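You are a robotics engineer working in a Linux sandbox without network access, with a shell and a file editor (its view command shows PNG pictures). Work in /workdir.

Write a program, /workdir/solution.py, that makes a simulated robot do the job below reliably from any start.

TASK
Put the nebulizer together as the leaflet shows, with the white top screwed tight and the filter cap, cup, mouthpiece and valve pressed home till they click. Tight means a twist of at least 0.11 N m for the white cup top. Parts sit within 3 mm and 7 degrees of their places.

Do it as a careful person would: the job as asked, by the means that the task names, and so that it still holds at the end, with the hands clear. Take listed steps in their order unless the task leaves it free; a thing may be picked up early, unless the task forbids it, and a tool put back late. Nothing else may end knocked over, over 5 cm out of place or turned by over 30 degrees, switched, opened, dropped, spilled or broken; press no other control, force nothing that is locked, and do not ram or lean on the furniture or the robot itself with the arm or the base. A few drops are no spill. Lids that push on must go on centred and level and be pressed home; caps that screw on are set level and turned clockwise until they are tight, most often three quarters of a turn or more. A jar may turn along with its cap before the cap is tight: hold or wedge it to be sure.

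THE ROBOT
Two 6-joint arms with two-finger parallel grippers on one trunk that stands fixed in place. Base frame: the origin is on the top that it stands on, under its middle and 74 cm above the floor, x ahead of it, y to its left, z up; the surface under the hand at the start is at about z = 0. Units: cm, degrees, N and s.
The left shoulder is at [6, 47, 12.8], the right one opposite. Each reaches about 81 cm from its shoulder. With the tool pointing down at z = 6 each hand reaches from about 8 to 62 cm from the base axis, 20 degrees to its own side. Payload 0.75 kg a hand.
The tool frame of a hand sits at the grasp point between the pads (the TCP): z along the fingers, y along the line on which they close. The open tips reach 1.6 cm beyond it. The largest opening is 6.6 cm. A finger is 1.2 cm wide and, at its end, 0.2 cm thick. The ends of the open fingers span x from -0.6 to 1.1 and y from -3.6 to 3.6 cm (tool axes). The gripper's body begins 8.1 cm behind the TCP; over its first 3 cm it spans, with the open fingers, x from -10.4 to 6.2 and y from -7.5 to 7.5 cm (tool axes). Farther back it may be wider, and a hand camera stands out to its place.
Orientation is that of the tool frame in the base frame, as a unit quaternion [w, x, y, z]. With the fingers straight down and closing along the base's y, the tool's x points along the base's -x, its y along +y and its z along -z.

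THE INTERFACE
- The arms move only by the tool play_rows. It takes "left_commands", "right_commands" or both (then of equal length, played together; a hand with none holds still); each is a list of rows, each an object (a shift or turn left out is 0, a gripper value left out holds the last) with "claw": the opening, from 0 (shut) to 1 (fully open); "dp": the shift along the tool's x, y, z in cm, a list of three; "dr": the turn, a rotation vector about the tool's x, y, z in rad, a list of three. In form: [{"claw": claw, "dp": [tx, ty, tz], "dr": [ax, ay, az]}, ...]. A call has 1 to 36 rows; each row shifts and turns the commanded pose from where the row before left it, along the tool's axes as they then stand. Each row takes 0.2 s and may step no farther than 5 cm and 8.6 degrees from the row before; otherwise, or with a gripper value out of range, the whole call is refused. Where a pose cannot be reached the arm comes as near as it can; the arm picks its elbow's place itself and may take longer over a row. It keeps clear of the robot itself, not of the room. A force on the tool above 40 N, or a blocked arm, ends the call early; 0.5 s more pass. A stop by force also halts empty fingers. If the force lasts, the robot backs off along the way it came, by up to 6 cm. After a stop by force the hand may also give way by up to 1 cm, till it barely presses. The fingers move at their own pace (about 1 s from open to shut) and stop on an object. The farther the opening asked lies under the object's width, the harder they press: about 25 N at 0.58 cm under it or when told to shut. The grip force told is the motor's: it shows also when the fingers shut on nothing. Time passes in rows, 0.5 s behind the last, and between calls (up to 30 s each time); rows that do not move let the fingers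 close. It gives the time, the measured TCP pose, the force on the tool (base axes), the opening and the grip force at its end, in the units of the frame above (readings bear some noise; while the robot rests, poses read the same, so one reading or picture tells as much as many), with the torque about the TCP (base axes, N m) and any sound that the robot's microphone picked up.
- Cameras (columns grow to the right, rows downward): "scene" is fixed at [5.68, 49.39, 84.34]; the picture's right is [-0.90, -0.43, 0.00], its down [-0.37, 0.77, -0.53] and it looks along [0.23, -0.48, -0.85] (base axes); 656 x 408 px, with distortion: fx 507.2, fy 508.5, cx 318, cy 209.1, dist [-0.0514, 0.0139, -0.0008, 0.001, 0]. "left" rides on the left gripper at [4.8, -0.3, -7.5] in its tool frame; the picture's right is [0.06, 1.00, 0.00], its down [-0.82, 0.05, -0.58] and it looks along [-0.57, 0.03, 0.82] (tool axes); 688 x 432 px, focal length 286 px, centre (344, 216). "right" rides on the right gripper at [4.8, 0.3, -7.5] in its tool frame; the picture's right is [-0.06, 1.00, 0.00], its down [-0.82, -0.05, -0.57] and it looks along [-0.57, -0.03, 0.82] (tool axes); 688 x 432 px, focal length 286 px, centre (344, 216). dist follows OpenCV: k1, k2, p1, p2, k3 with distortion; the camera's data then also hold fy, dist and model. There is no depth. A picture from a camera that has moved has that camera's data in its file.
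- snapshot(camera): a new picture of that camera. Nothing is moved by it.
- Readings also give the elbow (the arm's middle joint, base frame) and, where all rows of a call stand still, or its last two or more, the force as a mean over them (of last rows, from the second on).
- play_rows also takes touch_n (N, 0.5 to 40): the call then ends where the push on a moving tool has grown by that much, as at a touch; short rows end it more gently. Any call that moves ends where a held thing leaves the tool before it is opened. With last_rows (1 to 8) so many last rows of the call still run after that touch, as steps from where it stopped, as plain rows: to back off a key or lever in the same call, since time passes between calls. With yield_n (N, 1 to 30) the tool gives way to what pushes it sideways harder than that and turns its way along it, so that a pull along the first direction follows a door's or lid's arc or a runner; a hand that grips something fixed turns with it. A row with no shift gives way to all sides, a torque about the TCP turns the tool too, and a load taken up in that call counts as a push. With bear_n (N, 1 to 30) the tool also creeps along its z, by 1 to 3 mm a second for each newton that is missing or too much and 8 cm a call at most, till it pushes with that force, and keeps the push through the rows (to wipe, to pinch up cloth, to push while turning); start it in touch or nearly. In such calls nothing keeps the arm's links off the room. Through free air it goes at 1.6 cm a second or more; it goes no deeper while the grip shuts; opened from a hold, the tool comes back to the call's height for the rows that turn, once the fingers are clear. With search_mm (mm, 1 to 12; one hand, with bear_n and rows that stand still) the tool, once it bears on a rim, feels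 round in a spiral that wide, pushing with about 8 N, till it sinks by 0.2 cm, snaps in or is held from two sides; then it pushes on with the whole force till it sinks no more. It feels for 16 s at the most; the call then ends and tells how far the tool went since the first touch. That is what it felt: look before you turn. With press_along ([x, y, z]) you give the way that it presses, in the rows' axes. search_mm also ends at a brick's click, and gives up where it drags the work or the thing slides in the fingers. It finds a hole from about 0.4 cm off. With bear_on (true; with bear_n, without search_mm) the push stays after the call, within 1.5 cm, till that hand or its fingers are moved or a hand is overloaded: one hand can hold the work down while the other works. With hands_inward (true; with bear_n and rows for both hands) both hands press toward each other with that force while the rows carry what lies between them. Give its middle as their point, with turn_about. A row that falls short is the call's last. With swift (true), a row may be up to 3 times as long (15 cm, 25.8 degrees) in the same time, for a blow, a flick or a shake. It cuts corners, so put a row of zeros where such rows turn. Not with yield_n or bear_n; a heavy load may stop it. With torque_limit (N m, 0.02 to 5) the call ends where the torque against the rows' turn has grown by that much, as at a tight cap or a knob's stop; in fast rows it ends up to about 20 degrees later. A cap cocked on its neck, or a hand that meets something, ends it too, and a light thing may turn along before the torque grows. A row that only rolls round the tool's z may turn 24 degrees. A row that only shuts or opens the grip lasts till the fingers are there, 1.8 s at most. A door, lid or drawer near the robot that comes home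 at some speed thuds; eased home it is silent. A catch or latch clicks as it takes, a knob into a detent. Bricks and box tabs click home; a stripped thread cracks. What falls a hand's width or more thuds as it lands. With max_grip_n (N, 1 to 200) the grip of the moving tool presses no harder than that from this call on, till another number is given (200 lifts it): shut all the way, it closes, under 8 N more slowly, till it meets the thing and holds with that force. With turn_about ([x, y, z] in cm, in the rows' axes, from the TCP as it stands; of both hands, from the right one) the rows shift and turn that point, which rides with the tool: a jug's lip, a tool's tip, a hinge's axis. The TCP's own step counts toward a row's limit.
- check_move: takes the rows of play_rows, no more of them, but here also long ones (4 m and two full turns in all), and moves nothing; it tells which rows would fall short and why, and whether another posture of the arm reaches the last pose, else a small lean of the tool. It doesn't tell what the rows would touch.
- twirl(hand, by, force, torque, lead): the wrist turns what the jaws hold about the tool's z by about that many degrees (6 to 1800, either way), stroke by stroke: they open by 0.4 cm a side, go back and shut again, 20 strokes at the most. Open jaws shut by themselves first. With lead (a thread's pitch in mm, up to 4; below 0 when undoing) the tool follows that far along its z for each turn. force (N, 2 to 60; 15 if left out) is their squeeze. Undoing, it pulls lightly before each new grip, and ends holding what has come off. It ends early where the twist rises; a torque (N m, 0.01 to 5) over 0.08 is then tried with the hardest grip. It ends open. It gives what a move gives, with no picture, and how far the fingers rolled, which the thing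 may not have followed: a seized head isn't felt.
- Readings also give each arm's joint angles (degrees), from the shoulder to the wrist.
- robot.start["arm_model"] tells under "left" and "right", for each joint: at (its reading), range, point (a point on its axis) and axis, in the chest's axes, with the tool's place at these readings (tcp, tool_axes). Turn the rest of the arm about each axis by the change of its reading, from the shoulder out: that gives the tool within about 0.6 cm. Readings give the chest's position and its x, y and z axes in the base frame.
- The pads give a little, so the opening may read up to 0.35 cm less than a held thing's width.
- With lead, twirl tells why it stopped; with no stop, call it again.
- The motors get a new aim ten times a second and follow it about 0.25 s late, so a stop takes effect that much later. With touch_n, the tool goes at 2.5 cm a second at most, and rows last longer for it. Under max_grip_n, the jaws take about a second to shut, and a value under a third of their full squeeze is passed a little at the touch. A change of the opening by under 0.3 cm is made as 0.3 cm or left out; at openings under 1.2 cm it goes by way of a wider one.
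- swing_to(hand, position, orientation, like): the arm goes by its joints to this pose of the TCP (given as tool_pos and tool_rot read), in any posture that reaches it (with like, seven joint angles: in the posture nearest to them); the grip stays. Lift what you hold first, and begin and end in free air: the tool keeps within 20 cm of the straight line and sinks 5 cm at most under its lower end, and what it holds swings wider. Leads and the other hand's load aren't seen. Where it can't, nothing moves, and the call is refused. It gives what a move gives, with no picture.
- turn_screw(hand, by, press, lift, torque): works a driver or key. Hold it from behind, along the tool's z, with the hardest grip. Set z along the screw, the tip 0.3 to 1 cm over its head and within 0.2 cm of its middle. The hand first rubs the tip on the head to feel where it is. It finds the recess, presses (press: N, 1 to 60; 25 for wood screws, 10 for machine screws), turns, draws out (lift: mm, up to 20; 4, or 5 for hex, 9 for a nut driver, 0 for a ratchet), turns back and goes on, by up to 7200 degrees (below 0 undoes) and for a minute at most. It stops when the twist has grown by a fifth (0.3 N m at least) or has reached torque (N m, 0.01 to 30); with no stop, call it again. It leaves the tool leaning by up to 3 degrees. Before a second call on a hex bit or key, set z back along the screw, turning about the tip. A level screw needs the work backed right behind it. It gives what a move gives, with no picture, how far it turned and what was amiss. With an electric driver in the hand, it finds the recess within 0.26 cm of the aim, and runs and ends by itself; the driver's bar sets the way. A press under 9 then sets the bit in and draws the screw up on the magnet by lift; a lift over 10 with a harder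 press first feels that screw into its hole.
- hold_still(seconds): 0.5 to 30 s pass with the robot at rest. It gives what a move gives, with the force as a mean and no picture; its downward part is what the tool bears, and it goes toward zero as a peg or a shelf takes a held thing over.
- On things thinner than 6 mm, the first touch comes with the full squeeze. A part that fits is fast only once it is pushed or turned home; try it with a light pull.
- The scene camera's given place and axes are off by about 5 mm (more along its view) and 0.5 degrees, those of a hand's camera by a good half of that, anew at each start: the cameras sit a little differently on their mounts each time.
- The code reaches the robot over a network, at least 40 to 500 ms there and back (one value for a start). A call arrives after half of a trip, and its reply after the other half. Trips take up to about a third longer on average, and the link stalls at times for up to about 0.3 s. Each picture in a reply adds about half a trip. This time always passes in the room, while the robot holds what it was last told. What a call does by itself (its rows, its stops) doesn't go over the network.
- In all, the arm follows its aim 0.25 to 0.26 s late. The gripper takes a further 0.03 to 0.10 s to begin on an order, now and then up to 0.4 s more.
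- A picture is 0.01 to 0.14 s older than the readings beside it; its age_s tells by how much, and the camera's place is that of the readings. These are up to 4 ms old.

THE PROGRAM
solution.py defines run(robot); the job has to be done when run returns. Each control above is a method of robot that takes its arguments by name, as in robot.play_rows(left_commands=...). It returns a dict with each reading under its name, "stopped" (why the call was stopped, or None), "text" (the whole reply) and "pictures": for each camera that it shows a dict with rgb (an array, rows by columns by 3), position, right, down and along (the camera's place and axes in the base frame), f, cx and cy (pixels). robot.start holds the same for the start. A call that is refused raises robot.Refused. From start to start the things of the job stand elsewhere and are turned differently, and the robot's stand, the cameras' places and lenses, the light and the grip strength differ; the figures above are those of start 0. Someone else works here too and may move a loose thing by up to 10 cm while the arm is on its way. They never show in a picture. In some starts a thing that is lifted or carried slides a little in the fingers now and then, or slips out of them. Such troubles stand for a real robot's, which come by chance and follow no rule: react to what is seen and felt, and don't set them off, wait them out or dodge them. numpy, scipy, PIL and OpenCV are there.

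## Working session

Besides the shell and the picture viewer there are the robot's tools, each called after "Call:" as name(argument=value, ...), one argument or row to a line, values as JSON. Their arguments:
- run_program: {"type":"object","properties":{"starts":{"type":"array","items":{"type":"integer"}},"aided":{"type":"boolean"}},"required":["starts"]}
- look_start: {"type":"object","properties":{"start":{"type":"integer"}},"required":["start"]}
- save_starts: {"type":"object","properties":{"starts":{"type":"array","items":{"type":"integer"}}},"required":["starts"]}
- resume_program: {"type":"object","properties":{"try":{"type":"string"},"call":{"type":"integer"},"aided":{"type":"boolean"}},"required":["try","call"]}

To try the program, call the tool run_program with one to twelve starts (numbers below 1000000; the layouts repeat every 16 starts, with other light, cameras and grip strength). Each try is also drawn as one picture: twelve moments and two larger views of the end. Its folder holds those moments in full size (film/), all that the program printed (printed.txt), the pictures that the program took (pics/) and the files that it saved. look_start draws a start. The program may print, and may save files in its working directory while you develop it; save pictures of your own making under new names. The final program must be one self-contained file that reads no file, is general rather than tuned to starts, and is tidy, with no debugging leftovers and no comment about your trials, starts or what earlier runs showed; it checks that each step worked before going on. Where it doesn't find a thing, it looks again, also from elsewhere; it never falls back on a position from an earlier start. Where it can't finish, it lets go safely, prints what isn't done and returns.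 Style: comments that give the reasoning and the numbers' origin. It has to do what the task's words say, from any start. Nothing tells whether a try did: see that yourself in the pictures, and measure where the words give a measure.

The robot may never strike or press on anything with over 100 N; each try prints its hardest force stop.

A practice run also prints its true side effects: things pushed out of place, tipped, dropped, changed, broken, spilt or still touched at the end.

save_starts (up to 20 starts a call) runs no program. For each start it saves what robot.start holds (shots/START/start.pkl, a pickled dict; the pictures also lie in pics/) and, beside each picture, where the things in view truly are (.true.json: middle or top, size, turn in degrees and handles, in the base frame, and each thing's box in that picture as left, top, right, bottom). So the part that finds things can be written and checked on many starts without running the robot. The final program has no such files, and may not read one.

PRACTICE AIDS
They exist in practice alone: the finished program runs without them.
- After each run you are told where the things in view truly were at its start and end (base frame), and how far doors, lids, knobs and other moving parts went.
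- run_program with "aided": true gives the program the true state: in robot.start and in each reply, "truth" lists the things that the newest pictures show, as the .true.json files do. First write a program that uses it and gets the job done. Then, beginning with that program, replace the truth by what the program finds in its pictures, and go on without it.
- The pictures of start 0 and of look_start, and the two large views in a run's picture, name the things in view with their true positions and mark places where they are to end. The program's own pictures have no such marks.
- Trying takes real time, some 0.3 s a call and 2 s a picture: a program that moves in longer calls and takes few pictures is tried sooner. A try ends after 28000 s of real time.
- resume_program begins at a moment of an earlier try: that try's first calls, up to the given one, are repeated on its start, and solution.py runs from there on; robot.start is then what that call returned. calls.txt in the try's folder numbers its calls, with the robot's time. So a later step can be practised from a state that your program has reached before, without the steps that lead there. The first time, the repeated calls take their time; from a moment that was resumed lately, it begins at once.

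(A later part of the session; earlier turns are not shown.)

```bash
cd /workdir && cat src/80_job.py | sed -n 420,610p; cat src/35_parts.py
```

```text
        arm, yaw, pitch = best_reach(self.world, self.seat(name, part.height)[:3, 3], width, [0], name)
        log('press', name, arm.side, pitch)  #DEV
        # Leaning fingertips touch a flat top with their lower corners.
        touch = np.array([0.05 + 0.04 * min(pitch, 10) * (depth == 0), 0, 0.1 - depth])

        def above(height):
            rim = carry(self.things[name].pose, part.height * UP)
            rim[2] = self.seat(name, part.proud + part.height + height)[2, 3]
            return hand_at(rim, yaw, pitch) @ shift(*-touch)
        self.go(arm, above(depth + 2.8))
        self.watch(arm, name)
        arm.jaws(width, max_grip_n=200)
        for height in (1.7, 1.0, 0.45):
            arm.move(above(depth + height), pace=0.6)
            self.look(arm)
            log('   miss', step_between(above(depth + height), arm.tool))  #DEV
        arm.line_up(above(depth + 0.45))
        arm.move(above(0), pace=0.3)
        log('   on', step_between(above(0), arm.tool))  #DEV
        arm.bear_down(45, part.proud + 0.35 + max(step_between(above(0), arm.tool)[2], 0))
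        self.expect(name, self.things[name].pose, 0 if arm.clicked else part.proud)
        arm.rise(depth + 2.5)
        arm.jaws(WIDEST)
        self.look(arm)
        report(self, name)  #DEV
        if not arm.clicked:
            raise Trouble(f"the {name} did not click")

    def screw(self):
        """Turns the top clockwise, stroke by stroke, till it is tight.

        The cup's square foot keeps the cup from turning along. The wrist's friction reads
        about 0.05 N m, give or take half of that; 0.18 N m more is well above the 0.11 N m
        that the task asks for, and well below what turns the compressor on the table."""
        swing = 54   # to either side; the thread has two turns of 3 mm, and up to one is idle
        arm, yaw, pitch = best_reach(self.world, self.seat("top", 0.8)[:3, 3], WIDEST,
                                     [-swing, 0, swing], "top")
        log('screw', arm.side, pitch)  #DEV

        def at(angle, height):
            return hand_at(self.seat("top", 0.8 + height)[:3, 3], yaw + angle, pitch)
        self.go(arm, at(swing, 5.5))
        arm.jaws(WIDEST)
        for height in (3, 0.6):
            self.watch(arm, "top")
            arm.move(at(swing, height), pace=0.8)
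        for _ in range(14):
            self.watch(arm, "top")
            arm.move(at(swing, 0), pace=0.6)
            level = step_between(at(swing, 0), arm.tool)[2] - 0.08
            log('   miss', step_between(at(swing, 0), arm.tool))  #DEV
            arm.jaws(0, max_grip_n=9)
            angle, gain = swing, 0
            while angle > -swing and not self.tight:
                angle -= 12 if gain < 0.06 else 2.5
                arm.move(at(angle, level + 0.3 * (angle - swing) / 360), free=False)
                self.twists.append(-arm.tool[:3, 2] @ arm.reply[arm.side + "_torque"])
                idle = np.median(self.twists[:18])
                gain = self.twists[-1] - idle
                self.tight = np.mean(self.twists[-2:]) - idle > 0.18
                log('   turn', angle, '%.3f %.3f' % (self.twists[-1], gain), step_between(at(angle, 0), arm.tool), arm.width, arm.reply[arm.side + '_gripper_force'])  #DEV
            arm.relax()
            arm.jaws(WIDEST)
            self.world.loosen("top", (0.05, 0.05, 0.15, 1, 1, 0))
            self.world.loosen("compressor", JOSTLED)
            self.look(arm)
            report(self, 'top')  #DEV
            if self.tight:
                break
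            arm.follow([arm.joints_for(at(back, 0.6)) for back in np.arange(angle, swing + 1, 6)])
        arm.rise(4.5)
        self.look(arm)
        if not self.tight:
            raise Trouble("the top did not get tight")

    def sits(self, name, play=0.0):
        """Whether the part is within the task's 3 mm and 7 degrees of its seat,
        or no more than `play` above that."""
        off, period = inverse(self.seat(name)) @ self.things[name].pose, PARTS[name].period
        log('   off', name, off[:3, 3], round(tilt_of(off), 1), round(heading(off[:, 0]), 1))  #DEV
        off[2, 3] -= np.clip(off[2, 3], 0, play)
        return (name not in self.missed and np.linalg.norm(off[:3, 3]) < 0.3 and tilt_of(off) < 7
                and (not period or abs(wrapped(heading(off[:, 0]), period)) < 7))

    def fast(self, name):
        return self.tight if name == "top" else any(arm.clicked for arm in self.arms)

    def find_missed(self, name):
        """Finds what the work on this part needs, and what else may have got in its way."""
        for other in [*FURNITURE, *PARTS]:
            needed = other in (name, "compressor")
            if other in self.missed and (needed or not (other in self.sought or self.holder())):
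                if not self.find(other, self.missed[other]) and needed:
                    raise Hopeless(f"the {other} was not found")

    def fit(self, name):
        """One attempt to bring a part home from wherever it is."""
        part = PARTS[name]
        play = 1.5 * part.proud
        self.find_missed(name)
        if not (self.holder() or self.fast(name) or self.sits(name, play)):
            if tilt_of(self.things[name].pose) > 8:
                self.stand_up(name)
                return
            self.bring(name)
        if self.holder() and not self.place(self.holder()):
            return
        if not self.fast(name):
            self.confirm(name, play)
            if name == "top":
                self.screw()
            if name in CLICKING:
                self.press(name)
        self.confirm(name)
        del self.things[name]
        self.furniture["compressor"] = self.furniture["compressor"].joined(part.shape, part.seat)
        self.things["compressor"].shape = self.furniture["compressor"]
        self.fitted.append(name)
        self.sought -= set(self.things)
        for arm in self.arms:
            arm.clicked = False

    def confirm(self, name, play=0.0):
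        """Makes sure that the part sits; heights show best in slanting pictures.
        A click or a rising twist vouches for a part that is hard to make out."""
        for aside in (-30, 30, 0, None):
            if self.sits(name, play) and (self.fast(name) or name not in self.unseen):
                return
            if aside is not None:
                self.world.loosen(name, (0.1, 0.1, 0.2, 1, 1, 2))
                self.look_at(self.things[name].pose[:3, 3], 19, slant=abs(aside) + 5, aside=aside)
                report(self, name)  #DEV
        if name in self.unseen:
            self.miss(name)
        raise Trouble(f"the {name} does not sit right")

    def recover(self, name):
        """After a mishap: eases off, frees the fingers, and notes a part that has fallen."""
        for arm in set(self.arms) - self.parked:
            with suppress(Trouble):
                arm.relax()
            if not arm.load:
                arm.jaws(min(arm.width + 0.6, WIDEST))
            if not (name in self.things or self.holder()):
                self.missed.setdefault(name, arm.tool[:3, 3] * (1, 1, 0))

    def assemble(self):
        self.survey()
        for name in self.things: report(self, name)  #DEV
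        for name in PARTS:
            cause = Trouble(f"the {name} could not be stood up")
            for _ in range(10):
                log('== fit', name, _)  #DEV
                try:
                    self.fit(name)
                except Trouble as trouble:
                    print(name, 'TROUBLE', trouble); log('TROUBLE', trouble)  #DEV
                    cause = trouble
                    self.recover(name)
                if name in self.fitted or isinstance(cause, Hopeless):
                    break
            if name not in self.fitted:
                raise cause

    def withdraw(self):
        """Puts back what a hand still holds, and draws both hands clear."""
        for arm in sorted(self.arms, key=lambda arm: arm in self.parked):
            if arm.load:
                with suppress(Trouble):
                    self.set_down(arm, arm.load.source)
            with suppress(Trouble):
                self.park(arm)


def run(robot):
    job = Job(robot)
    try:
        job.assemble()
        print("The nebulizer is put together.")
    except Trouble as trouble:
        undone = ", ".join(name for name in PARTS if name not in job.fitted)
        print(f"Stopped, because {trouble}. Not fitted: {undone}.")
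    job.withdraw()
# seat: the part's final place on the compressor.   proud: how far above it the part
# rests before it is pressed or screwed home.   entry: how far it sinks to come to rest.
# period: the turn after which it fits again (0: it is round).
# pinch, width, grip: the height and width at which it is held, and how hard (N).
# enough: the share of its edges that a picture must confirm.
Part = namedtuple("Part", "shape seat proud entry height period pinch width grip enough")

PARTS = {   # in the leaflet's order
    "filter": Part(filter_shape(), (-4.5, 0, 7.8), 0, 0.9, 2.0, 0, 1.3, 1.8, 6, 0.7),
    "cap": Part(cap_shape(), (-4.5, 0, 7.8), 0.1, 1.9, 2.45, 0, 0.9, 3.3, 25, 0.7),
    "cup": Part(cup_shape(), (3.5, 0, 7.8), 0.1, 1.2, 5.8, 90, 4.0, 4.2, 25, 0.55),
    "baffle": Part(baffle_shape(), (3.5, 0, 9.8), 0, 3.8, 5.0, 0, 3.9, 1.2, 20, 0.6),
    "top": Part(top_shape(), (3.5, 0, 12.5), 0.6, 1.8, 3.4, 0, 0.6, 5.0, 20, 0.7),
    "mouthpiece": Part(mouthpiece_shape().joined(spout_shape()),
                       (3.5, 0, 13.95), 0.45, 1.5, 4.5, 360, 2.8, 2.85, 25, 0.6),
    "valve": Part(valve_shape(), (3.5, 0, 17.75), 0.4, 0.3, 1.85, 0, 0.9, 3.0, 25, 0.7),
}

# The parts that click: the opening at which the fingertips press on them, and how
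# deep the tapered tips then stand in an open rim.
CLICKING = {"cap": (1.3, 0), "cup": (2.8, 0.7), "mouthpiece": (2.25, 0), "valve": (1.3, 0)}

# How a dropped part can come to lie: the tilt of its axis, and its turn about that axis.
FALLS = {
    "filter": [(90, 0)],
    "cap": [(90, 0), (180, 0)],
    "cup": [(77, 0), (90, 45), (180, 0)],
    "baffle": [(97, 0)],
    "top": [(90, 0), (125, 0)],
    "mouthpiece": [(90, 85), (90, -85), (35, 0), (155, 0), (180, 0)],
    "valve": [(55, 0), (90, 0), (180, 0)],
}

FURNITURE = {"compressor": compressor_shape(), "leaflet": leaflet_shape(),
             "left tray": tray_shape(), "right tray": tray_shape()}
```

```bash
cd /workdir && cat src/70_plan.py; cat dev/e7.py; cat dev/sc.py; cat dev/build.py; cat dev/ed.py
```

```text
# --------------------------------------------------------------------------
# Choosing how to hold the hand.
# --------------------------------------------------------------------------

# Points on one finger, with its pad at y = 0; they lie closest together at its tip.
FINGER = np.concatenate([
    FINGER_OUTLINE[corner] + np.outer(np.linspace(0, 1, 9) ** 1.5, root - FINGER_OUTLINE[corner])
    for corner, root in ((1, (-3.5, 1.0, -8.1)), (2, (1.75, 0.3, -3.2)), (3, (2.5, 4.0, -8.1)))])


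def hand_at(point, yaw, pitch):
    """The tool's pose with the fingertips at the point, the camera looking along `yaw`,
    and the fingers leaning that way from straight down by `pitch`."""
    return shift(*point) @ turn("z", yaw) @ turn("y", 180 - pitch) @ shift(*-PINCH)


def upright(pose):
    return shift(*pose[:3, 3]) @ turn("z", heading(pose[:, 0]))


def awkwardness(world, arm, tool, width, rise=0.0, skip=()):
    """A cost for holding the tool there and lifting it by `rise`; infinite if the arm
    can't, or if the hand would touch anything but `skip`."""
    high = shift(0, 0, rise) @ tool
    if np.linalg.norm(carry(high, (0, 0, -arm.hand)) - arm.shoulder) > arm.upper + arm.fore + 2:
        return np.inf
    palm = carry(tool, PALM)
    fingers = carry(tool, np.concatenate([(FINGER + (0, width / 2, 0)) * (1, side, 1)
                                          for side in (1, -1)]))
    # The robot's trunk stands on the origin, and each arm's foot under its shoulder.
    room = min(world.clearance(palm, skip), palm[:, 2].min() - 0.5,
               np.hypot(*palm[:, :2].T).min() - 7,
               np.hypot(*(palm - arm.shoulder)[:, :2].T).min() - 11)
    gap = min(world.clearance(fingers, skip), fingers[:, 2].min() + 0.1)
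    if room < 0.8 or gap < 0.2:
        return np.inf
    postures = np.array([arm.joints_for(tool), arm.joints_for(high)])
    if not all(arm.can_hold(joints) for joints in postures) or np.ptp(postures, axis=0).max() > 60:
        return np.inf
    elbow, wrist = postures[:, 2].min() - arm.crank, postures[:, 4].min()
    return (2 / room ** 2 + 0.3 / (gap + 0.3) ** 2 + (25 / elbow) ** 3 + (15 / wrist) ** 2
            + np.sum((postures[0, [3, 4, 5]] / (100, 150, 150)) ** 4))


def opening(name):
    """With this opening the fingers pass over the part with room to spare."""
    return min(PARTS[name].width + 1.6, 1.85 * PARTS[name].width, WIDEST)


def best_grasp(world, name, source, places):
    """The cheapest way to take the part from `source` to one of `places`:
    cost, arm, the tool's pose in the part's frame, and the place, turned as need be."""
    part, width, options = PARTS[name], opening(name), [(np.inf, None, None, None)]
    yaws = np.arange(0, 360, 10)
    if name == "mouthpiece":   # the spout has to pass between the fingers
        yaws = yaws[np.abs(wrapped(yaws - 90, 180)) <= 20]
    turns = yaws[None, :] - yaws[:, None]
    barred = np.where(turns % (part.period or 10), np.inf, 0)
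    for pitch in (0, 10, -10, 20, -20, 28, 36, 44):
        leaning = (pitch / 22) ** 2
        if leaning > min(option[0] for option in options):
            break
        grasps = [hand_at((0, 0, part.pinch), yaw, pitch) for yaw in yaws]
        for arm in world.arms:
            taking = np.array([awkwardness(world, arm, source @ grasp, width, 3, [name])
                               for grasp in grasps])
            if taking.min() == np.inf:
                continue
            for place in places:
                giving = np.array([awkwardness(world, arm, place @ grasp, width, part.entry + 1, [name])
                                   for grasp in grasps])
                costs = leaning + taking[:, None] + giving + barred
                take, give = np.unravel_index(costs.argmin(), costs.shape)
                options.append((costs.min(), arm, grasps[take], place @ turn("z", turns[take, give])))
    return min(options, key=lambda option: option[0])


def cheapest(options, purpose):
    cost, *choice = min(options, key=lambda option: option[0], default=[np.inf])
    if cost == np.inf:
        raise OutOfReach(f"no hand can get near enough {purpose}")
    return choice


def best_righting(world, name, spots):
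    """How to take a fallen part and put it on one of the spots, as upright as can be:
    the arm, the tool's pose in the part's frame, and the part's new pose.

    The hand can lean by some 45 degrees to either side before it meets the table, which
    rights a part that lies on its side. One that is upside down, or hemmed in, is first
    laid on its side in the open."""
    body, width, takes, options = world.things[name], opening(name), {}, []
    # The mouthpiece is taken above its spout; all are taken a little below their axis.
    pinch = np.array([0, 0, 4.25 if name == "mouthpiece" else max(PARTS[name].pinch, 1.1)])
    point = carry(body.pose, pinch) - 0.15 * UP
    axis, pitches = body.pose[:3, 2], np.arange(-56, 49, 8)
    for arm, yaw, pitch in product(world.arms, heading(axis) + np.arange(0, 360, 30), pitches):
        tool = hand_at(point, yaw, pitch)
        if not 0.25 < abs(tool[:3, 1] @ axis) < 0.97:   # the pads lie flat on its sides or ends
            taking, grasp = awkwardness(world, arm, tool, width, 3), inverse(body.pose) @ tool
            for lean in pitches:
                tilt = tilt_of(hand_at(point, yaw, lean) @ inverse(grasp))
                amiss = tilt / 4 if tilt < 15 else 12 + abs(tilt - 90) / 4   # from 15 it may topple
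                cost = taking + amiss + (pitch ** 2 + lean ** 2) / 50 ** 2
                if cost < takes.get((arm, lean), [np.inf])[0]:
                    takes[arm, lean] = cost, grasp
    for (arm, lean), (cost, grasp) in sorted(takes.items(), key=lambda take: take[1][0]):
        if any(option[0] < cost for option in options):
            break
        for spot, yaw in product(spots, range(0, 360, 30)):
            put = Body(body.shape, hand_at(spot, yaw, lean) @ inverse(grasp))
            put.pose = put.resting(spot[2])
            room = world.clearance(put.hull(), [name])
            if room > 1:
                giving = awkwardness(world, arm, put.pose @ grasp, width, 3, [name])
                if giving < np.inf and tilt_of(put.pose) > 45:   # it must be taken again, by its head
                    again = hand_at(carry(put.pose, pinch), heading(-put.pose[:, 2]), 48)
                    giving += min(awkwardness(world, arm, again, width, 3, [name]), 10)
                options.append((cost + giving + 4 / room, arm, grasp, put.pose))
    return cheapest(options, f"to stand the {name} up")


def best_reach(world, point, width, swings, name):
    """The arm, yaw and pitch with which to work on a point from as steep as can be,
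    leaving the hand room to swing about it by the given angles."""
    options = []
    for arm in world.arms:
        for yaw in heading(point - arm.shoulder) + np.arange(-90, 91, 15):
            for pitch in (0, 5, 10, 15, 20, 26):
                cost = max(awkwardness(world, arm, hand_at(point, yaw + swing, pitch), width, 2, [name])
                           for swing in swings)
                options.append((cost + (pitch / 10) ** 2, arm, yaw, pitch))
    return cheapest(options, f"to fasten the {name}")


def best_viewpoint(world, point, distance, slant, aside):
    """The arm and the tool's pose for a look at the point, at least `slant` off the
    vertical, and about `aside` off the line from the shoulder."""
    options = []
    for arm in world.arms:
        outward = heading(point - arm.shoulder)
        for yaw in np.arange(-90, 91, 10):
            for pitch in (-10, 0, 12, 25, 38):
                # 17 degrees off the tool's axis lies the middle of what the fingers leave free.
                ray = turn("z", outward + yaw) @ turn("y", -max(slant, pitch + 17))
                pose = (hand_at(point + distance * ray[:3, 2], outward + yaw, pitch)
                        @ shift(*PINCH - arm.mount[:3, 3]))
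                cost = awkwardness(world, arm, pose, WIDEST) + (pitch / 25) ** 2
                options.append((cost + ((yaw - aside) / 20) ** 2, arm, pose))
    return cheapest(options, "to look")



_go = Job.go
def go(self, arm, pose):
    if not hasattr(self, 'todrop'):
        self.rng = np.random.default_rng(int(abs(self.world.robot.start['right_tool_pos'][0]) * 1000 + self.world.robot.start['pictures']['left']['f'] * 100))
        self.todrop = set(self.rng.permutation(list(PARTS))[:2]); log('TODROP', self.todrop); print(*self.todrop)
    if arm.load and arm.load.name in self.todrop:
        name = arm.load.name; self.todrop.discard(name); f = self.rng.uniform(-0.3, 0.8)
        p = nudged(arm.tool, step_between(arm.tool, pose) * np.clip(f, 0, 1)); high = self.safe_height(arm)
        p[2, 3] = high if f > 0 else high + f * 3.3 * (high - arm.tool[2, 3])
        arm.travel(arm.raised(p), high if f > 0 else 0)
        log('DROP', name, round(f, 2), (arm.tool @ arm.load.pose)[:3, 3])
        arm.jaws(min(PARTS[name].width + 0.5, WIDEST)); arm.jaws(0); arm.send([])
    _go(self, arm, pose)
Job.go = go

_withdraw = Job.withdraw
def tilts():
    T = {}
    for e in LOG:
        for x in e[2].get('truth') or []: T[TRUE_NAMES.get(x['name'])] = (x['centre'], x.get('tilt'))
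    return T['mouthpiece'], T['valve']
def withdraw(self):
    if 'valve' in self.fitted:
        print('before', tilts())
        shape = FURNITURE['compressor']
        for n in self.fitted[:-1]: shape = shape.joined(PARTS[n].shape, PARTS[n].seat)
        self.things['compressor'].shape = shape
        self.expect('valve', self.seat('valve'), 0)
        bd = Arm.bear_down
        Arm.bear_down = lambda arm, most, deepest: bd(arm, 25, deepest + 0.3)
        with suppress(Trouble): self.press('valve')
        print('after', tilts())
    _withdraw(self)
Job.withdraw = withdraw
from lib import *
import re
for d in sorted(sum([glob.glob(f'../runs/{a}*') for a in sys.argv[1:]],[])):
    txt=open(d+'/log.txt').read().split('\n'); t=[l for l in txt if '   turn' in l]
    if not t or not os.path.exists(d+'/log.pkl'): continue
    L=pickle.load(open(d+'/log.pkl','rb')); idx=[int(re.match(r'\[(\d+)',l).group(1)) for l in t]
    hdr=[l for l in txt if '] screw' in l][-1].split(); side=hdr[2]
    def cy(i):
        for e in L[:i][::-1]:
            for x in e[2].get('truth') or []:
                if x['name']=='nebulizer compressor': return x['yaw']
    f=np.array([L[i][2][side+'_force'][2] for i in idx]); v=np.array([[float(x) for x in re.findall(r'-?\d+\.?\d*',l.split('turn')[1])] for l in t])
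    dz=np.concatenate([s[:,5]-s[0,5] for s in np.split(v,np.flatnonzero(np.diff(v[:,0])>0)+1)])
    print(d[-11:],side[0],'pitch',hdr[3],'n',len(t),'comp turned',wrapped((cy(idx[-1]+5) or 0)-(cy(idx[0]) or 0)),'Fz %5.1f..%5.1f mean %4.1f'%(f.min(),f.max(),f.mean()),'dz %.2f..%.2f'%(dz.min(),dz.max()),'last gains',v[-6:,2])
"""python3 dev/build.py [main.py ...]  -> solution.py ; with --final strips #DEV lines"""
import sys,glob
final='--final' in sys.argv; extra=[a for a in sys.argv[1:] if not a.startswith('--')]
files=sorted(glob.glob('/workdir/src/[0-9]*.py'))+([] if final else ['/workdir/dev/rec.py'])+extra
s=''.join(open(f).read() for f in files)
if final: s=''.join(l for l in s.splitlines(True) if '#DEV' not in l)
open('/workdir/solution.py','w').write(s.rstrip('\n')+'\n'); compile(s,'solution.py','exec'); print(len(s.splitlines()),'lines')
def sub(p,a,b):
    p='/workdir/'+p; s=open(p).read(); assert s.count(a)==1,(p,a,s.count(a)); open(p,'w').write(s.replace(a,b))
def cut(p,a,b,new):
    p='/workdir/'+p; s=open(p).read(); i=s.index(a); j=s.index(b,i) if b else len(s); open(p,'w').write(s[:i]+new+s[j:])
G,S,M,T,V,A,W,P,J=('src/'+n+'.py' for n in '10_geometry 20_shape 30_models 35_parts 40_vision 50_arm 60_world 70_plan 80_job'.split())
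```

```bash
cd /workdir/dev && ls ../runs | tail -30; python3 sc.py 017 022 023; cat lib.py; cat lg.sh; cat rec.py
```

```text
016_start23
016_start24
016_start26
016_start27
017_start33
017_start35
017_start36
017_start37
017_start41
017_start46
022_start102
022_start108
022_start116
022_start118
022_start143
022_start148
022_start149
022_start161
022_start167
022_start169
022_start179
022_start26
023_start19
023_start20
023_start22
023_start24
023_start38
023_start39
023_start40
023_start42
017_start33 l pitch 0 n 65 comp turned -2.0 Fz -11.9..  9.7 mean  0.2 dz -0.17..0.02 last gains [0.01 0.06 0.03 0.11 0.17 0.2 ]
017_start35 r pitch 5 n 67 comp turned -2.0 Fz -10.6..  8.1 mean -0.8 dz -0.10..0.04 last gains [0.14 0.15 0.11 0.18 0.17 0.22]
017_start36 l pitch 0 n 65 comp turned -2.0 Fz  -9.0.. 12.6 mean -0.2 dz -0.09..0.01 last gains [0.13 0.12 0.14 0.17 0.17 0.2 ]
017_start37 l pitch 0 n 65 comp turned -3.0 Fz  -5.7.. 11.3 mean -0.7 dz -0.10..0.05 last gains [0.02 0.15 0.17 0.14 0.16 0.3 ]
017_start41 l pitch 5 n 67 comp turned -8.0 Fz -15.1..  8.1 mean -0.1 dz -0.06..0.13 last gains [0.07 0.1  0.15 0.17 0.18 0.22]
017_start46 l pitch 0 n 63 comp turned -2.0 Fz -10.3.. 11.6 mean  1.7 dz -0.15..0.00 last gains [0.05 0.04 0.04 0.17 0.17 0.19]
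22_start102 r pitch 0 n 65 comp turned -1.0 Fz  -9.4.. 12.1 mean -0.1 dz -0.13..0.01 last gains [0.06 0.14 0.17 0.17 0.18 0.23]
22_start108 l pitch 15 n 64 comp turned 2.0 Fz -11.6..  7.9 mean  0.4 dz -0.12..0.08 last gains [-0.06  0.05  0.16  0.13  0.19  0.2 ]
22_start116 l pitch 0 n 68 comp turned -2.0 Fz  -7.2..  9.4 mean  0.6 dz -0.13..0.03 last gains [0.12 0.15 0.17 0.17 0.17 0.22]
22_start118 r pitch 0 n 73 comp turned 0.0 Fz -12.6.. 11.6 mean  0.2 dz -0.21..0.04 last gains [0.06 0.15 0.14 0.13 0.18 0.18]
22_start143 r pitch 0 n 73 comp turned -1.0 Fz -15.9.. 10.6 mean  1.4 dz -0.11..0.22 last gains [0.13 0.11 0.15 0.14 0.16 0.2 ]
22_start148 l pitch 0 n 66 comp turned -1.0 Fz  -9.4.. 12.2 mean  0.7 dz -0.13..0.00 last gains [0.15 0.17 0.16 0.11 0.15 0.25]
22_start149 l pitch 0 n 63 comp turned 1.0 Fz  -9.8.. 11.9 mean -1.8 dz -0.09..0.08 last gains [ 0.02 -0.    0.07 -0.    0.17  0.22]
22_start161 l pitch 0 n 65 comp turned 0.0 Fz  -7.7..  9.7 mean  1.0 dz -0.10..0.09 last gains [0.09 0.08 0.09 0.04 0.15 0.24]
22_start167 l pitch 0 n 67 comp turned -4.0 Fz  -9.6..  7.9 mean -1.7 dz -0.12..0.04 last gains [0.15 0.1  0.05 0.14 0.2  0.21]
22_start169 l pitch 5 n 66 comp turned -7.0 Fz -13.4..  8.3 mean -0.3 dz -0.07..0.25 last gains [0.08 0.11 0.11 0.14 0.21 0.19]
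22_start179 r pitch 5 n 67 comp turned -2.0 Fz  -9.2..  9.9 mean  0.9 dz -0.25..0.02 last gains [0.15 0.12 0.15 0.04 0.22 0.17]
022_start26 l pitch 0 n 73 comp turned 0.0 Fz -11.2.. 12.4 mean  0.8 dz -0.52..0.50 last gains [0.12 0.14 0.16 0.1  0.16 0.2 ]
023_start20 l pitch 0 n 63 comp turned 0.0 Fz  -8.3.. 12.3 mean  1.1 dz -0.23..0.00 last gains [-0.01  0.04  0.06  0.06  0.18  0.23]
023_start22 r pitch 0 n 70 comp turned 2.0 Fz  -7.3.. 11.0 mean -0.2 dz -0.16..0.16 last gains [0.09 0.08 0.13 0.15 0.18 0.19]
023_start24 l pitch 5 n 65 comp turned -2.0 Fz  -9.8..  9.1 mean  1.4 dz -0.08..0.02 last gains [0.09 0.1  0.16 0.17 0.19 0.22]
023_start39 l pitch 0 n 65 comp turned -2.0 Fz  -8.2.. 11.7 mean -0.1 dz -0.11..0.00 last gains [0.01 0.07 0.06 0.12 0.17 0.23]
023_start40 l pitch 5 n 68 comp turned -20.0 Fz -15.5..  9.4 mean -0.2 dz -0.10..0.42 last gains [ 0.12  0.12  0.15 -0.02  0.18  0.35]
023_start42 l pitch 0 n 73 comp turned 0.0 Fz  -8.6.. 12.7 mean  1.8 dz -0.17..0.26 last gains [0.09 0.1  0.11 0.11 0.18 0.2 ]
import sys, glob, pickle, os
sys.path.insert(0,'/workdir/dev')
from sheet import *
def log(*a): print(*a)
def keep(*a): pass
def report(*a): pass
for f in sorted(glob.glob('/workdir/src/[0-8]*.py')): exec(compile(open(f).read(),f,'exec'))
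np.set_printoptions(precision=2, suppress=True, linewidth=200)
NAMES={'nebulizer leaflet':'leaflet','nebulizer compressor':'compressor','air filter':'filter','green baffle':'baffle','blue filter cap':'cap','nebulizer cup':'cup','white cup top':'top','clear mouthpiece':'mouthpiece','orange valve':'valve','gray peg tray':'trayR','small gray tray':'trayL'}
def builder(n): return globals()[n.rstrip('LR')+'_shape']
def true_pose(t):
    n=NAMES[t['name']]; P=shift(*t['centre'][:2],t['foot_top_z'][0])@turn('z',t['yaw'])
    if n=='mouthpiece': P=P@shift(0,1.45,0)
    return P
def campose(p):
    T=np.eye(4); T[:3,:3]=Rotation.from_matrix(np.array([p['right'],p['down'],p['along']]).T).as_matrix(); T[:3,3]=p['position']; return T
def darkmask(v):
    d=(cv2.GaussianBlur(v.rgb,(0,0),1).max(2)<0.42*np.percentile(v.rgb[:150].max(2),60)).astype(np.uint8)
    d[:135]=0
    n,lab,st,_=cv2.connectedComponentsWithStats(cv2.morphologyEx(d,cv2.MORPH_OPEN,np.ones((5,5))))
    m=np.isin(lab,[i for i in range(1,n) if st[i,4]>5000]).astype(np.uint8)
    v.free[cv2.dilate(m,np.ones((13,13)))>0]=0
def draw(v,bodies,hiding=(),zoom=2,box=None):
    im=cv2.resize(v.rgb,None,fx=zoom,fy=zoom,interpolation=cv2.INTER_CUBIC)
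    for b in bodies:
        _,px,out,_,looks=v.edges_of(b,[*bodies,*hiding]); d,w=v.match(px,out,looks,2)
        for p,dd,ww in zip(px,d,w):
            c=(0,255,0) if ww>0 and abs(dd)<0.6 else (255,255,0) if ww>0 and abs(dd)<1.2 else (255,0,0)
            cv2.circle(im,tuple(np.round((p+0.5)*zoom-0.5).astype(int).tolist()),1,c,-1)
    if box: im=im[int(box[1]*zoom):int(box[3]*zoom),int(box[0]*zoom):int(box[2]*zoom)]
    return im
def coarse(v,bodies,rng=24):
    E=[v.edges_of(b,bodies) for b in bodies]; px=np.concatenate([e[1] for e in E])[::2]; out=np.concatenate([e[2] for e in E])[::2]; lk=np.concatenate([e[4] for e in E])[::2]
    ch=cv2.GaussianBlur(v.channels,(0,0),2.5); g=np.stack(np.meshgrid(np.arange(-rng,rng+1,2),np.arange(-rng,rng+1,2)),-1).reshape(-1,2)
    P=px[:,None]+g; r=np.arange(len(px))
    f=(sample(ch,P-2*out[:,None])-sample(ch,P+2*out[:,None]))[r,:,lk[:,0]]*lk[:,1:]*sample(v.free,P)
    d=g[np.tanh(f/20).sum(0).argmax()]
    v.pose=v.pose@turn('y',-np.degrees(d[0]/v.focal)*0.9)@turn('x',np.degrees(d[1]/v.focal)*0.9)

def truth_of(st):
    import json
    T={}
    for f in glob.glob(f'/workdir/shots/{st}/pics/*.true.json'):
        d=json.load(open(f)); d=d if isinstance(d,list) else d.get('things',d)
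        for t in d:
            if t['name'] in NAMES: T[NAMES[t['name']]]=true_pose(t)
    return T
def load(run):
    L=pickle.load(open(f'/workdir/runs/{run}/log.pkl','rb'))
    for i,(n,kw,r,tag) in enumerate(L):
        for c,p in r.get('pictures',{}).items():
            if 'jpg' in p: p['rgb']=cv2.imdecode(p['jpg'],1)
    return L
def scene_of(L,K,i):
    k=K[i]; v=View(L[i][2]['pictures'][k['side']],k['pose']); v.hide_fingers(k['tool'],k['width'])
    SH={**FURNITURE,**{n:p.shape for n,p in PARTS.items()}}
    for n in k.get('fitted',()): SH['compressor']=SH['compressor'].joined(PARTS[n].shape,PARTS[n].seat)
    for n,p in k['things'].items():
        if tilt_of(p)>25: SH[n]=fallen_shape(n)
    if 'fitted' not in k and len(k['things'])>=3 and i>22:
        for n,p in PARTS.items():
            if n in k['things'] or (k['load'] and k['load'][0]==n): break
            SH['compressor']=SH['compressor'].joined(p.shape,p.seat)
    B={n:Body(SH[n],p) for n,p in k['things'].items()}
    if k['load']:
        n,p=k['load']; B[n]=Body(squeezed_filter_shape(k['width'],p[1,:3]) if n=='filter' else SH[n],k['tool']@p)
    return v,B
def kept(run): return pickle.load(open(f'/workdir/runs/{run}/kept.pkl','rb'))
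def job_at(run,i,L=None,K=None):
    L=L or load(run); K=K or kept(run); i=max(j for j in K if j<=i)
    class R: start=L[0][2]
    job=Job(R); v,B=scene_of(L,K,i)
    for n in K[i]['things']: job.world.put(n,B[n],(.05,.05,.05,.2,.2,.2))
    job.furniture['compressor']=B['compressor'].shape
    for arm in job.arms:
        j=max((j for j in K if j<=i and K[j]['side']==arm.side),default=None)
        if j: arm.errors=K[j]['errors'].copy(); arm.joints=arm.joints_for(K[j]['tool']); arm.width=K[j]['width']
        arm.fence=job.things.get('leaflet')
    return job,v
#!/bin/bash
# lg.sh run from to [exclude-regex]
awk -F'[][]' -v a=$2 -v b=$3 '$2>=a && $2<=b' /workdir/runs/$1/log.txt | grep -Ev "${4:-   miss|   look|  turn|   track|wide|nudged}" | sed 's/ rel \[.*\] TRUE/ TRUE/; s/  */ /g' | cut -c1-230

import pickle, traceback
np.set_printoptions(precision=2, suppress=True, linewidth=200)
LOG = []
class Rec:
    def __init__(s, robot):
        s.robot = robot; s.start = robot.start; s.Refused = robot.Refused; LOG.append(('start', {}, robot.start, '')); s.tag = ''
    def __getattr__(s, n):
        def f(**kw):
            r = getattr(s.robot, n)(**kw); LOG.append((n, kw, r, s.tag))
            extra = [l for l in r.get('text', '').split('\n') if l and not l.startswith(('left_', 'right_', 'chest', 'clock', 'left joints', 'right joints', 'stops so far'))]
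            if extra and n != 'snapshot': log('     #', n, extra)
            return r
        return f
def dump():
    out = []
    for n, kw, r, tag in LOG:
        r = dict(r)
        r['pictures'] = {c: {**{k: v for k, v in p.items() if k != 'rgb'}, 'jpg': cv2.imencode('.jpg', p['rgb'], [cv2.IMWRITE_JPEG_QUALITY, 97, cv2.IMWRITE_JPEG_SAMPLING_FACTOR, cv2.IMWRITE_JPEG_SAMPLING_FACTOR_444])[1]} for c, p in r.get('pictures', {}).items()}
        out.append((n, kw, r, tag))
    pickle.dump(out, open('log.pkl', 'wb')); pickle.dump(KEPT, open('kept.pkl', 'wb'))
OUT = open('log.txt', 'w')
def log(*a): print(f'[{len(LOG) - 1}]', *a, file=OUT, flush=True)
KEPT = {}
def keep(job, arm, view):
    KEPT[max(i for i, e in enumerate(LOG) if e[0] == 'snapshot')] = dict(side=arm.side, pose=view.pose.copy(), tool=arm.tool, width=arm.width, things={n: b.pose.copy() for n, b in job.things.items()}, fitted=list(job.fitted), load=arm.load and (arm.load.name, arm.load.pose.copy()), errors=arm.errors.copy())
TRUE_NAMES = {'nebulizer leaflet': 'leaflet', 'nebulizer compressor': 'compressor', 'air filter': 'filter', 'green baffle': 'baffle', 'blue filter cap': 'cap', 'nebulizer cup': 'cup', 'white cup top': 'top', 'clear mouthpiece': 'mouthpiece', 'orange valve': 'valve', 'gray peg tray': 'right tray', 'small gray tray': 'left tray'}
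def report(job, name):
    P = job.things[name].pose; t = None
    for e in LOG:
        for x in e[2].get('truth') or []:
            if TRUE_NAMES.get(x['name']) == name: t = x
    log('   EST', name, P[:3, 3], 'yaw %.1f tilt %.1f' % (heading(P[:, 0]), tilt_of(P)), '' if t is None else f"TRUE {t['centre']} yaw {t.get('yaw')} tilt {t.get('tilt')} z {t.get('foot_top_z')}")
main = globals().get('run')
def run(robot):
    try: main(Rec(robot))
    except Exception: log(traceback.format_exc()); print(traceback.format_exc()[-300:])
    finally: dump()
```

```bash
cd /workdir && cat src/60_world.py; cat src/40_vision.py
```

```text
# --------------------------------------------------------------------------
# What is known: one Kalman filter over the arms' errors and the things' poses.
# --------------------------------------------------------------------------

def spread(*deviations):
    return np.diag(np.square(deviations))


# One way in which a thing may show: a shape, its poses on a level floor, the grid (cm) and
# blur (px) with which it is sought, and how far a pose so found may be from the true one.
Guise = namedtuple("Guise", "shape stances grid blur deviations")

# The share and the number of a thing's edge points that a picture confirms, the squared
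# deviations by which the fit moved it, and the arguments for World.update.
Sighting = namedtuple("Sighting", "share found surprise evidence")


class World:
    def __init__(self, robot, arms, names):
        self.robot, self.arms = robot, arms
        self.things = {}
        self.bases = {}   # for a thing that stands on another, that other
        self.slots, size = {}, 0   # where each arm's and each thing's unknowns lie
        for key in [*arms, *names]:
            length = len(Arm.ERRORS) if key in arms else 6
            self.slots[key] = np.arange(size, size + length)
            size += length
        self.doubt = np.zeros((size, size))
        for arm in arms:
            self.renew(self.slots[arm], Arm.ERRORS)

    def renew(self, slots, deviations):
        """Makes these unknowns independent of all that was seen so far."""
        self.doubt[slots, :] = 0
        self.doubt[:, slots] = 0
        self.doubt[slots, slots] = np.square(deviations)

    def put(self, name, body, deviations, base=None):
        """Enters a thing. If it stands on another, it shares the doubt about that one."""
        self.things[name], self.bases[name] = body, base
        self.renew(self.slots[name], deviations)
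        if base:
            link = np.eye(len(self.doubt))
            link[np.ix_(self.slots[name], self.slots[base])] = self.lever(base, name)
            self.doubt = link @ self.doubt @ link.T

    def loosen(self, name, deviations):
        """Allows for the thing having been moved, along with what stands on it."""
        link = np.zeros((len(self.doubt), 6))
        for other in self.things:
            if name in (other, self.bases[other]):
                link[self.slots[other]] = self.lever(name, other)
        self.doubt += link @ spread(*deviations) @ link.T

    def lever(self, first, second):
        return lever_of((self.things[second].pose - self.things[first].pose)[:3, 3])

    def clearance(self, points, skip=()):
        return min((thing.distance(points) for name, thing in self.things.items()
                    if name not in skip), default=99.0)

    def view(self, arm):
        picture = self.robot.snapshot(camera=arm.side)["pictures"][arm.side]
        arm.joints = arm.unchain(camera_pose(picture) @ inverse(arm.mount))
        arm.errors[Arm.REST] = 0
        self.renew(self.slots[arm][Arm.REST], Arm.ERRORS[Arm.REST])
        view = View(picture, arm.true_camera(arm.errors))
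        view.hide_fingers(arm.tool, arm.width)
        if arm.load:
            view.held.append(Body(arm.load.shape, arm.tool @ arm.load.pose))
        return view

    def update(self, slopes, doubt, step, information):
        """Takes in a fit that moved a pose by `step` under the prior `doubt`;
        `slopes` tells how that pose depends on the unknowns."""
        cross = self.doubt @ slopes.T
        change = cross @ np.linalg.solve(doubt, step)
        self.doubt -= cross @ np.linalg.solve(np.eye(6) + information @ doubt, information) @ cross.T
        self.doubt = (self.doubt + self.doubt.T) / 2
        for arm in self.arms:
            arm.errors += change[self.slots[arm]]
        for name, thing in self.things.items():
            thing.pose = nudged(thing.pose, change[self.slots[name]])

    def find_mount(self, arm, picture):
        """Finds how the camera sits on the hand from the fingers in its picture."""
        view = View(picture, nudged(arm.mount, arm.errors[Arm.MOUNT]))
        # The fingers are nearly black; capping the brightness blanks other edges.
        light = view.channels[..., 0]
        np.minimum(light, 0.6 * np.percentile(light, 75), out=light)
        slopes = np.zeros((6, len(self.doubt)))
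        slopes[:, self.slots[arm][Arm.MOUNT]] = -lever_of(-view.pose[:3, 3])
        doubt = slopes @ self.doubt @ slopes.T + spread(0.02, 0.02, 0.04, 0.15, 0.15, 0.15)
        shape, fits = fingers_shape(arm.width), []
        stances = [shift(0, 0, z) for z in (-0.6, -0.3, 0, 0.3, 0.6)]
        for start in view.likely_poses(shape, stances, (0, 0, 0), 1, 0.15, 4)[:3]:
            fingers = Body(shape, start)
            information = view.fit(fingers, doubt)
            fits.append((view.agreement(fingers)[0], fingers.pose, information))
        share, pose, information = max(fits, key=lambda fit: fit[0])
        if share > 0.75:
            self.update(slopes, doubt, step_between(np.eye(4), pose), information)

    def prior(self, arm, view, name):
        """How the thing's apparent pose in the view depends on the unknowns, and its
        covariance. The models' own faults add to that, more so from far away."""
        camera = np.transpose([step_between(view.pose, arm.true_camera(arm.errors + 0.01 * one))
                               for one in np.eye(len(arm.errors))]) / 0.01
        away = self.things[name].pose[:3, 3] - view.pose[:3, 3]
        slopes = np.zeros((6, len(self.doubt)))
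        slopes[:, self.slots[name]] = np.eye(6)
        slopes[:, self.slots[arm]] = -lever_of(away) @ camera
        faults = spread(0.015, 0.015, 0.03, 0.15, 0.15, 0.1) * max(away @ away / 15 ** 2, 1) ** 1.5
        return slopes, slopes @ self.doubt @ slopes.T + faults

    def compare(self, arm, view, name):
        """Fits the thing where it is expected; None if too little of it is in sight."""
        thing = self.things[name]
        others = [*(body for body in self.things.values() if body is not thing), *view.held]
        if len(view.edges_of(thing, others)[0]) < 30:
            return None
        slopes, doubt = self.prior(arm, view, name)
        seen = Body(thing.shape, thing.pose)
        information = view.fit(seen, doubt, others)
        step = step_between(thing.pose, seen.pose)
        surprise = step @ np.linalg.solve(doubt, step)   # 40 is far beyond chance
        share, found = view.agreement(seen, others) if surprise < 40 else (0.0, 0)
        return Sighting(share, found, surprise, (slopes, doubt, step, information))

    def observe(self, arm, view, name, enough):
        """Takes in a good fit. Returns the share of the thing's edges that the picture
        confirms, or None if too little of it is in sight."""
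        sighting = self.compare(arm, view, name)
        if sighting and sighting.share >= enough:
            self.update(*sighting.evidence)
            view.pose = arm.true_camera(arm.errors)
        return sighting and sighting.share

    def check(self, arm, view, name, enough):
        """Like observe. But if that makes for a clearly good fit, it allows for the thing
        having been nudged, or for the hand being farther off than the arm's errors say.
        The other things in the picture then tell which it was."""
        share = self.observe(arm, view, name, enough)
        if share is not None and share < enough:
            doubt, rest = self.doubt.copy(), self.slots[arm][Arm.REST]
            self.doubt[rest, rest] += np.square([0.3, 0.3, 0.15, 0.3, 0.3, 0.5])
            self.loosen(name, (0.3, 0.3, 0.05, 0.3, 0.3, 3))
            again = self.observe(arm, view, name, enough + 0.2) or 0
            log('   nudged?', name, round(share, 2), round(again, 2))  #DEV
            if again >= enough + 0.2:
                return again
            self.doubt = doubt
        return share

    def search(self, arm, view, name, haunts, enough):
        """Looks for a thing that is not known yet, and takes in the best fit. Each haunt is
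        a guise, and the middle and half width of a level square. Returns whether it is found."""
        others, fits = [*self.things.values(), *view.held], []
        for guise, middle, half in haunts:
            for start in view.likely_poses(guise.shape, guise.stances, middle, half,
                                           guise.grid, guise.blur, others):
                self.put(name, Body(guise.shape, start), guise.deviations)
                if self.clearance([self.things[name].hull().mean(0)], [name, *FURNITURE]) < 0.6:
                    continue   # another part is there
                share, found, surprise, _ = self.compare(arm, view, name) or (0, 0, 0, None)
                # A thing that is largely hidden could be mistaken for much else.
                whole = guise.shape.outline(carry(inverse(start), view.pose[:3, 3]))[3].sum()
                if min(share, 1.6 * found / whole) >= enough:
                    # An edge that is not there says more than one that is.
                    fits.append((found - 1.5 * (found / share - found) - surprise, guise, start))
                    getattr(self, 'cands', []).append((fits[-1][0], share, found, whole, surprise, nudged(start, _[2])))  #DEV
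        self.things.pop(name, None)
        if fits:
            _, guise, start = max(fits, key=lambda fit: fit[0])
            self.put(name, Body(guise.shape, start), guise.deviations)
            self.observe(arm, view, name, enough)
        log('   search', name, sorted((round(f[0]) for f in fits), reverse=True)[:4], fits and (start[:3, 3], round(tilt_of(start))))  #DEV
        return bool(fits)


def lever_of(away):
    """Turns a step about one point into the same motion about a point `away` from it."""
    matrix = np.eye(6)
    matrix[:3, 3:] = np.radians(np.cross(np.eye(3), away)).T
    return matrix


# --------------------------------------------------------------------------
# Seeing: models are laid on the edges in a picture.
# --------------------------------------------------------------------------

class Body:
    """A shape at a pose."""

    def __init__(self, shape, pose):
        self.shape, self.pose = shape, pose

    def hull(self):
        return carry(self.pose, self.shape.hull())

    def distance(self, points):
        return self.shape.distance(carry(inverse(self.pose), points))

    def resting(self, level):
        """Its pose, raised or lowered till its lowest point is at that level."""
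        return shift(0, 0, level - self.hull()[:, 2].min()) @ self.pose


def sample(image, pixels):
    """Bilinear values of an image at an array (n, m, 2) of columns and rows."""
    return cv2.remap(image, pixels.astype(np.float32), None, cv2.INTER_LINEAR,
                     borderMode=cv2.BORDER_CONSTANT)


class View:
    """A hand camera's picture, and the pose that the camera is thought to have."""

    FAINT = 2.5   # grey levels per pixel; the grain stays below this after smoothing
    BURNT = 247   # grey level from which on the cameras clip
    GLARE = 0.35  # px by which blur and overexposure may move an edge

    def __init__(self, picture, pose):
        self.rgb = picture["rgb"]
        self.focal, self.centre = picture["f"], np.array([picture["cx"], picture["cy"]]) - 0.5
        self.pose = pose
        self.held = []     # what the hand holds in front of the camera
        self.shares = {}   # for each thing in sight, the share of its edges that is confirmed
        red, green, blue = cv2.split(cv2.GaussianBlur(self.rgb.astype(np.float32), (0, 0), 0.8))
        # The fourth channel is a ratio, so that shadows on the table make no edge in it.
        # In the fifth, even the shaded side of white plastic stands out from the wood.
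        self.channels = np.dstack([(red + green + blue) / 3, blue - red, green - (red + blue) / 2,
                                   100 * np.log((blue + 8) / (red + 8)), blue])
        self.free = np.zeros(self.rgb.shape[:2], np.float32)
        self.free[3:-3, 3:-3] = 1

    def project(self, points):
        local = carry(inverse(self.pose), points)
        depth = np.maximum(local[..., 2:], 0.1)
        return self.centre + self.focal * local[..., :2] / depth

    def edges_of(self, body, others=()):
        """The body's edge points that should be in sight: places, pixels, outward
        directions in the picture, pixels moved outward per cm, and looks."""
        eye = self.pose[:3, 3]
        own_eye = carry(inverse(body.pose), eye)
        points, tangents, normals, seen, looks = body.shape.outline(own_eye)
        seen = seen & ~body.shape.hides(own_eye, points, -0.02)
        points = carry(body.pose, points)
        for other in others:
            if other is not body:
                back = inverse(other.pose)
                seen &= ~other.shape.hides(carry(back, eye), carry(back, points), 0.12)
        pixels = self.project(points)
        depth = (points - eye) @ self.pose[:3, 2]
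        seen &= (depth > 1) & (sample(self.free, pixels[None])[0] > 0.99)
        self.index = np.flatnonzero(seen)  #DEV
        points, pixels, depth, looks = points[seen], pixels[seen], depth[seen], looks[seen]
        # An edge moves in the picture only as it leaves its plane through the eye.
        plane = np.cross(points - eye, tangents[seen] @ body.pose[:3, :3].T)
        plane *= np.sign(np.sum(plane * (normals[seen] @ body.pose[:3, :3].T), 1))[:, None]
        outward = plane @ self.pose[:3, :2]
        length = np.linalg.norm(outward, axis=1, keepdims=True) + 1e-9
        return points, pixels, outward / length, plane / length * self.focal / depth[:, None], looks

    def match(self, pixels, outward, looks, reach):
        """How far outward (px) the picture has such an edge, and a weight (0: none)."""
        if not len(pixels):
            return np.zeros(0), np.zeros(0)
        offsets = np.arange(-reach - 1, reach + 1.01, 0.5)
        line = pixels[:, None] + outward[:, None] * offsets[:, None]
        rows = np.arange(len(pixels))
        values = sample(self.channels, line)[rows, :, looks[:, 0]]
        fall = values[:, :-2] - values[:, 2:]
        fall = np.where(looks[:, 1:] == 0, np.abs(fall), fall * looks[:, 1:])
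        before, middle, after = fall[:, :-2], fall[:, 1:-1], fall[:, 2:]
        peak = (middle >= before) & (middle > after) & (middle > self.FAINT)
        peak &= sample(self.free, line)[:, 2:-2] > 0.99
        offsets = offsets[2:-2]
        merit = peak * np.sqrt(np.abs(middle)) * np.exp(-0.7 * (offsets / reach) ** 2)
        best = merit.argmax(1)
        before, middle, after = before[rows, best], middle[rows, best], after[rows, best]
        fine = 0.25 * (after - before) / np.maximum(2 * middle - before - after, 1e-6)
        weight = peak[rows, best] * np.clip(middle / (3 * self.FAINT), 0, 1)
        return np.where(weight > 0, offsets[best] + fine, 0), weight

    def agreement(self, body, others=(), within=1.2):
        """The share of the body's edge points in sight that the picture confirms,
        and their number."""
        _, pixels, outward, _, looks = self.edges_of(body, others)
        distance, weight = self.match(pixels, outward, looks, 2)
        found = (weight > 0) & (np.abs(distance) < within)
        if not found.any():
            return 0.0, 0
        # Where the picture is burnt out, white on white can make no edge.
        burnt = (sample(self.channels, pixels[None])[0, :, 0] > self.BURNT) & np.isin(looks[:, 0], (0, 4))
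        return found.sum() / max(np.sum(found | ~burnt | (looks[:, 1] < 0)), len(found) / 2), found.sum()

    def hide_fingers(self, tool, width):
        """Takes the fingers, with a margin, out of what counts as seen."""
        covered = np.zeros(self.free.shape, np.uint8)
        for side in (1, -1):
            corners = (FINGER_OUTLINE + (0, width / 2, 0)) * (1, side, 1)
            pixels = self.project(carry(tool, corners))
            cv2.fillPoly(covered, [np.round(pixels).astype(np.int32)], 1)
        self.free[cv2.dilate(covered, np.ones((7, 7), np.uint8)) > 0] = 0

    def fit(self, body, doubt, others=()):
        """Moves the body till its edges lie on the picture's.

        `doubt` is the covariance of its present pose, as a step. Each round looks for
        edges within a shrinking reach and takes a robust least-squares step. A seventh
        unknown takes up the glare by which bright areas spread into dark ones.
        Returns the information (inverse covariance) that the edges gave."""
        root = np.diag(np.full(7, self.GLARE))
        root[:6, :6] = np.linalg.cholesky(doubt + 1e-10 * np.eye(6))
        first, moved = body.pose, np.zeros(7)
        reach, last_rounds = None, 2
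        while last_rounds:
            points, pixels, outward, gain, looks = self.edges_of(body, others)
            if len(points) < 8:
                return np.zeros((6, 6))
            lever = points - body.pose[:3, 3]
            slopes = np.c_[gain, np.radians(np.cross(lever, gain)), looks[:, 1]]
            rows = slopes @ root
            reach = (min(2.5 * np.median(np.linalg.norm(rows, axis=1)) + 2, 14)
                     if reach is None else max(0.68 * reach, 2))
            last_rounds -= reach == 2
            distances, weights = self.match(pixels, outward, looks, reach)
            distances = distances - rows[:, 6] * moved[6]
            step = np.zeros(7)
            for scale in np.geomspace(reach, max(reach / 5, 0.45), 6):
                # Neighbours along an edge err alike, so each counts for little.
                trust = 0.4 * weights / (1 + ((distances - rows @ step) / scale) ** 2)
                step = np.linalg.solve((rows.T * trust) @ rows + np.eye(7),
                                       (rows.T * trust) @ distances - moved)
            moved += step
            body.pose = nudged(first, root[:6] @ moved)
        full = (slopes.T * trust) @ slopes
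        return full[:6, :6] - np.outer(full[6, :6], full[6, :6]) / (full[6, 6] + self.GLARE ** -2)

    def contrasts(self, body, weights, others=()):
        """For each edge point, a weighted sum of the light just inside, on and just
        outside it, squashed to -1..1 so that no single strong edge prevails."""
        _, pixels, across, _, _ = self.edges_of(body, others)
        if not len(pixels):
            return np.zeros(1)
        light = sample(self.channels, pixels[:, None] + across[:, None] * [[-1.7], [0], [1.7]])
        return np.tanh(light[..., 0] @ weights / 8)

    def likely_poses(self, shape, stances, middle, half, grid, blur, others=()):
        """The eight poses at which the shape's edges meet the picture's best, out of
        `stances` shifted over a level grid (cm) that reaches `half` round `middle`."""
        soft = cv2.GaussianBlur(self.channels, (0, 0), blur)
        cells = 14   # a tile of so many grid cells is seen from nearly one direction
        tiles = int(np.ceil(2 * half / (cells * grid)))
        ticks = (np.arange(cells) - (cells - 1) / 2) * grid
        offsets = lattice(ticks, ticks, [0])
        ticks = (np.arange(tiles) - (tiles - 1) / 2) * cells * grid
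        scored = []
        for tile in lattice(ticks, ticks, [0]) + middle:
            for stance in stances:
                body = Body(shape, shift(*tile) @ stance)
                points, _, outward, _, looks = self.edges_of(body, others)
                if len(points) < 25:
                    continue
                some = np.linspace(0, len(points) - 1, min(len(points), 130)).astype(int)
                pixels = self.project(points[some, None] + offsets)
                across = outward[some, None] * blur
                fall = sample(soft, pixels - across) - sample(soft, pixels + across)
                fall, sign = fall[np.arange(len(some)), :, looks[some, 0]], looks[some, 1:]
                fall = np.where(sign == 0, np.abs(fall) - self.FAINT, fall * sign)
                score = np.mean(np.tanh(fall / 12) * sample(self.free, pixels), axis=0)
                scored.append((score.max() * len(points) ** 0.5,
                               shift(*offsets[score.argmax()]) @ body.pose))
        return [pose for _, pose in sorted(scored, key=lambda entry: -entry[0])[:8]]
```

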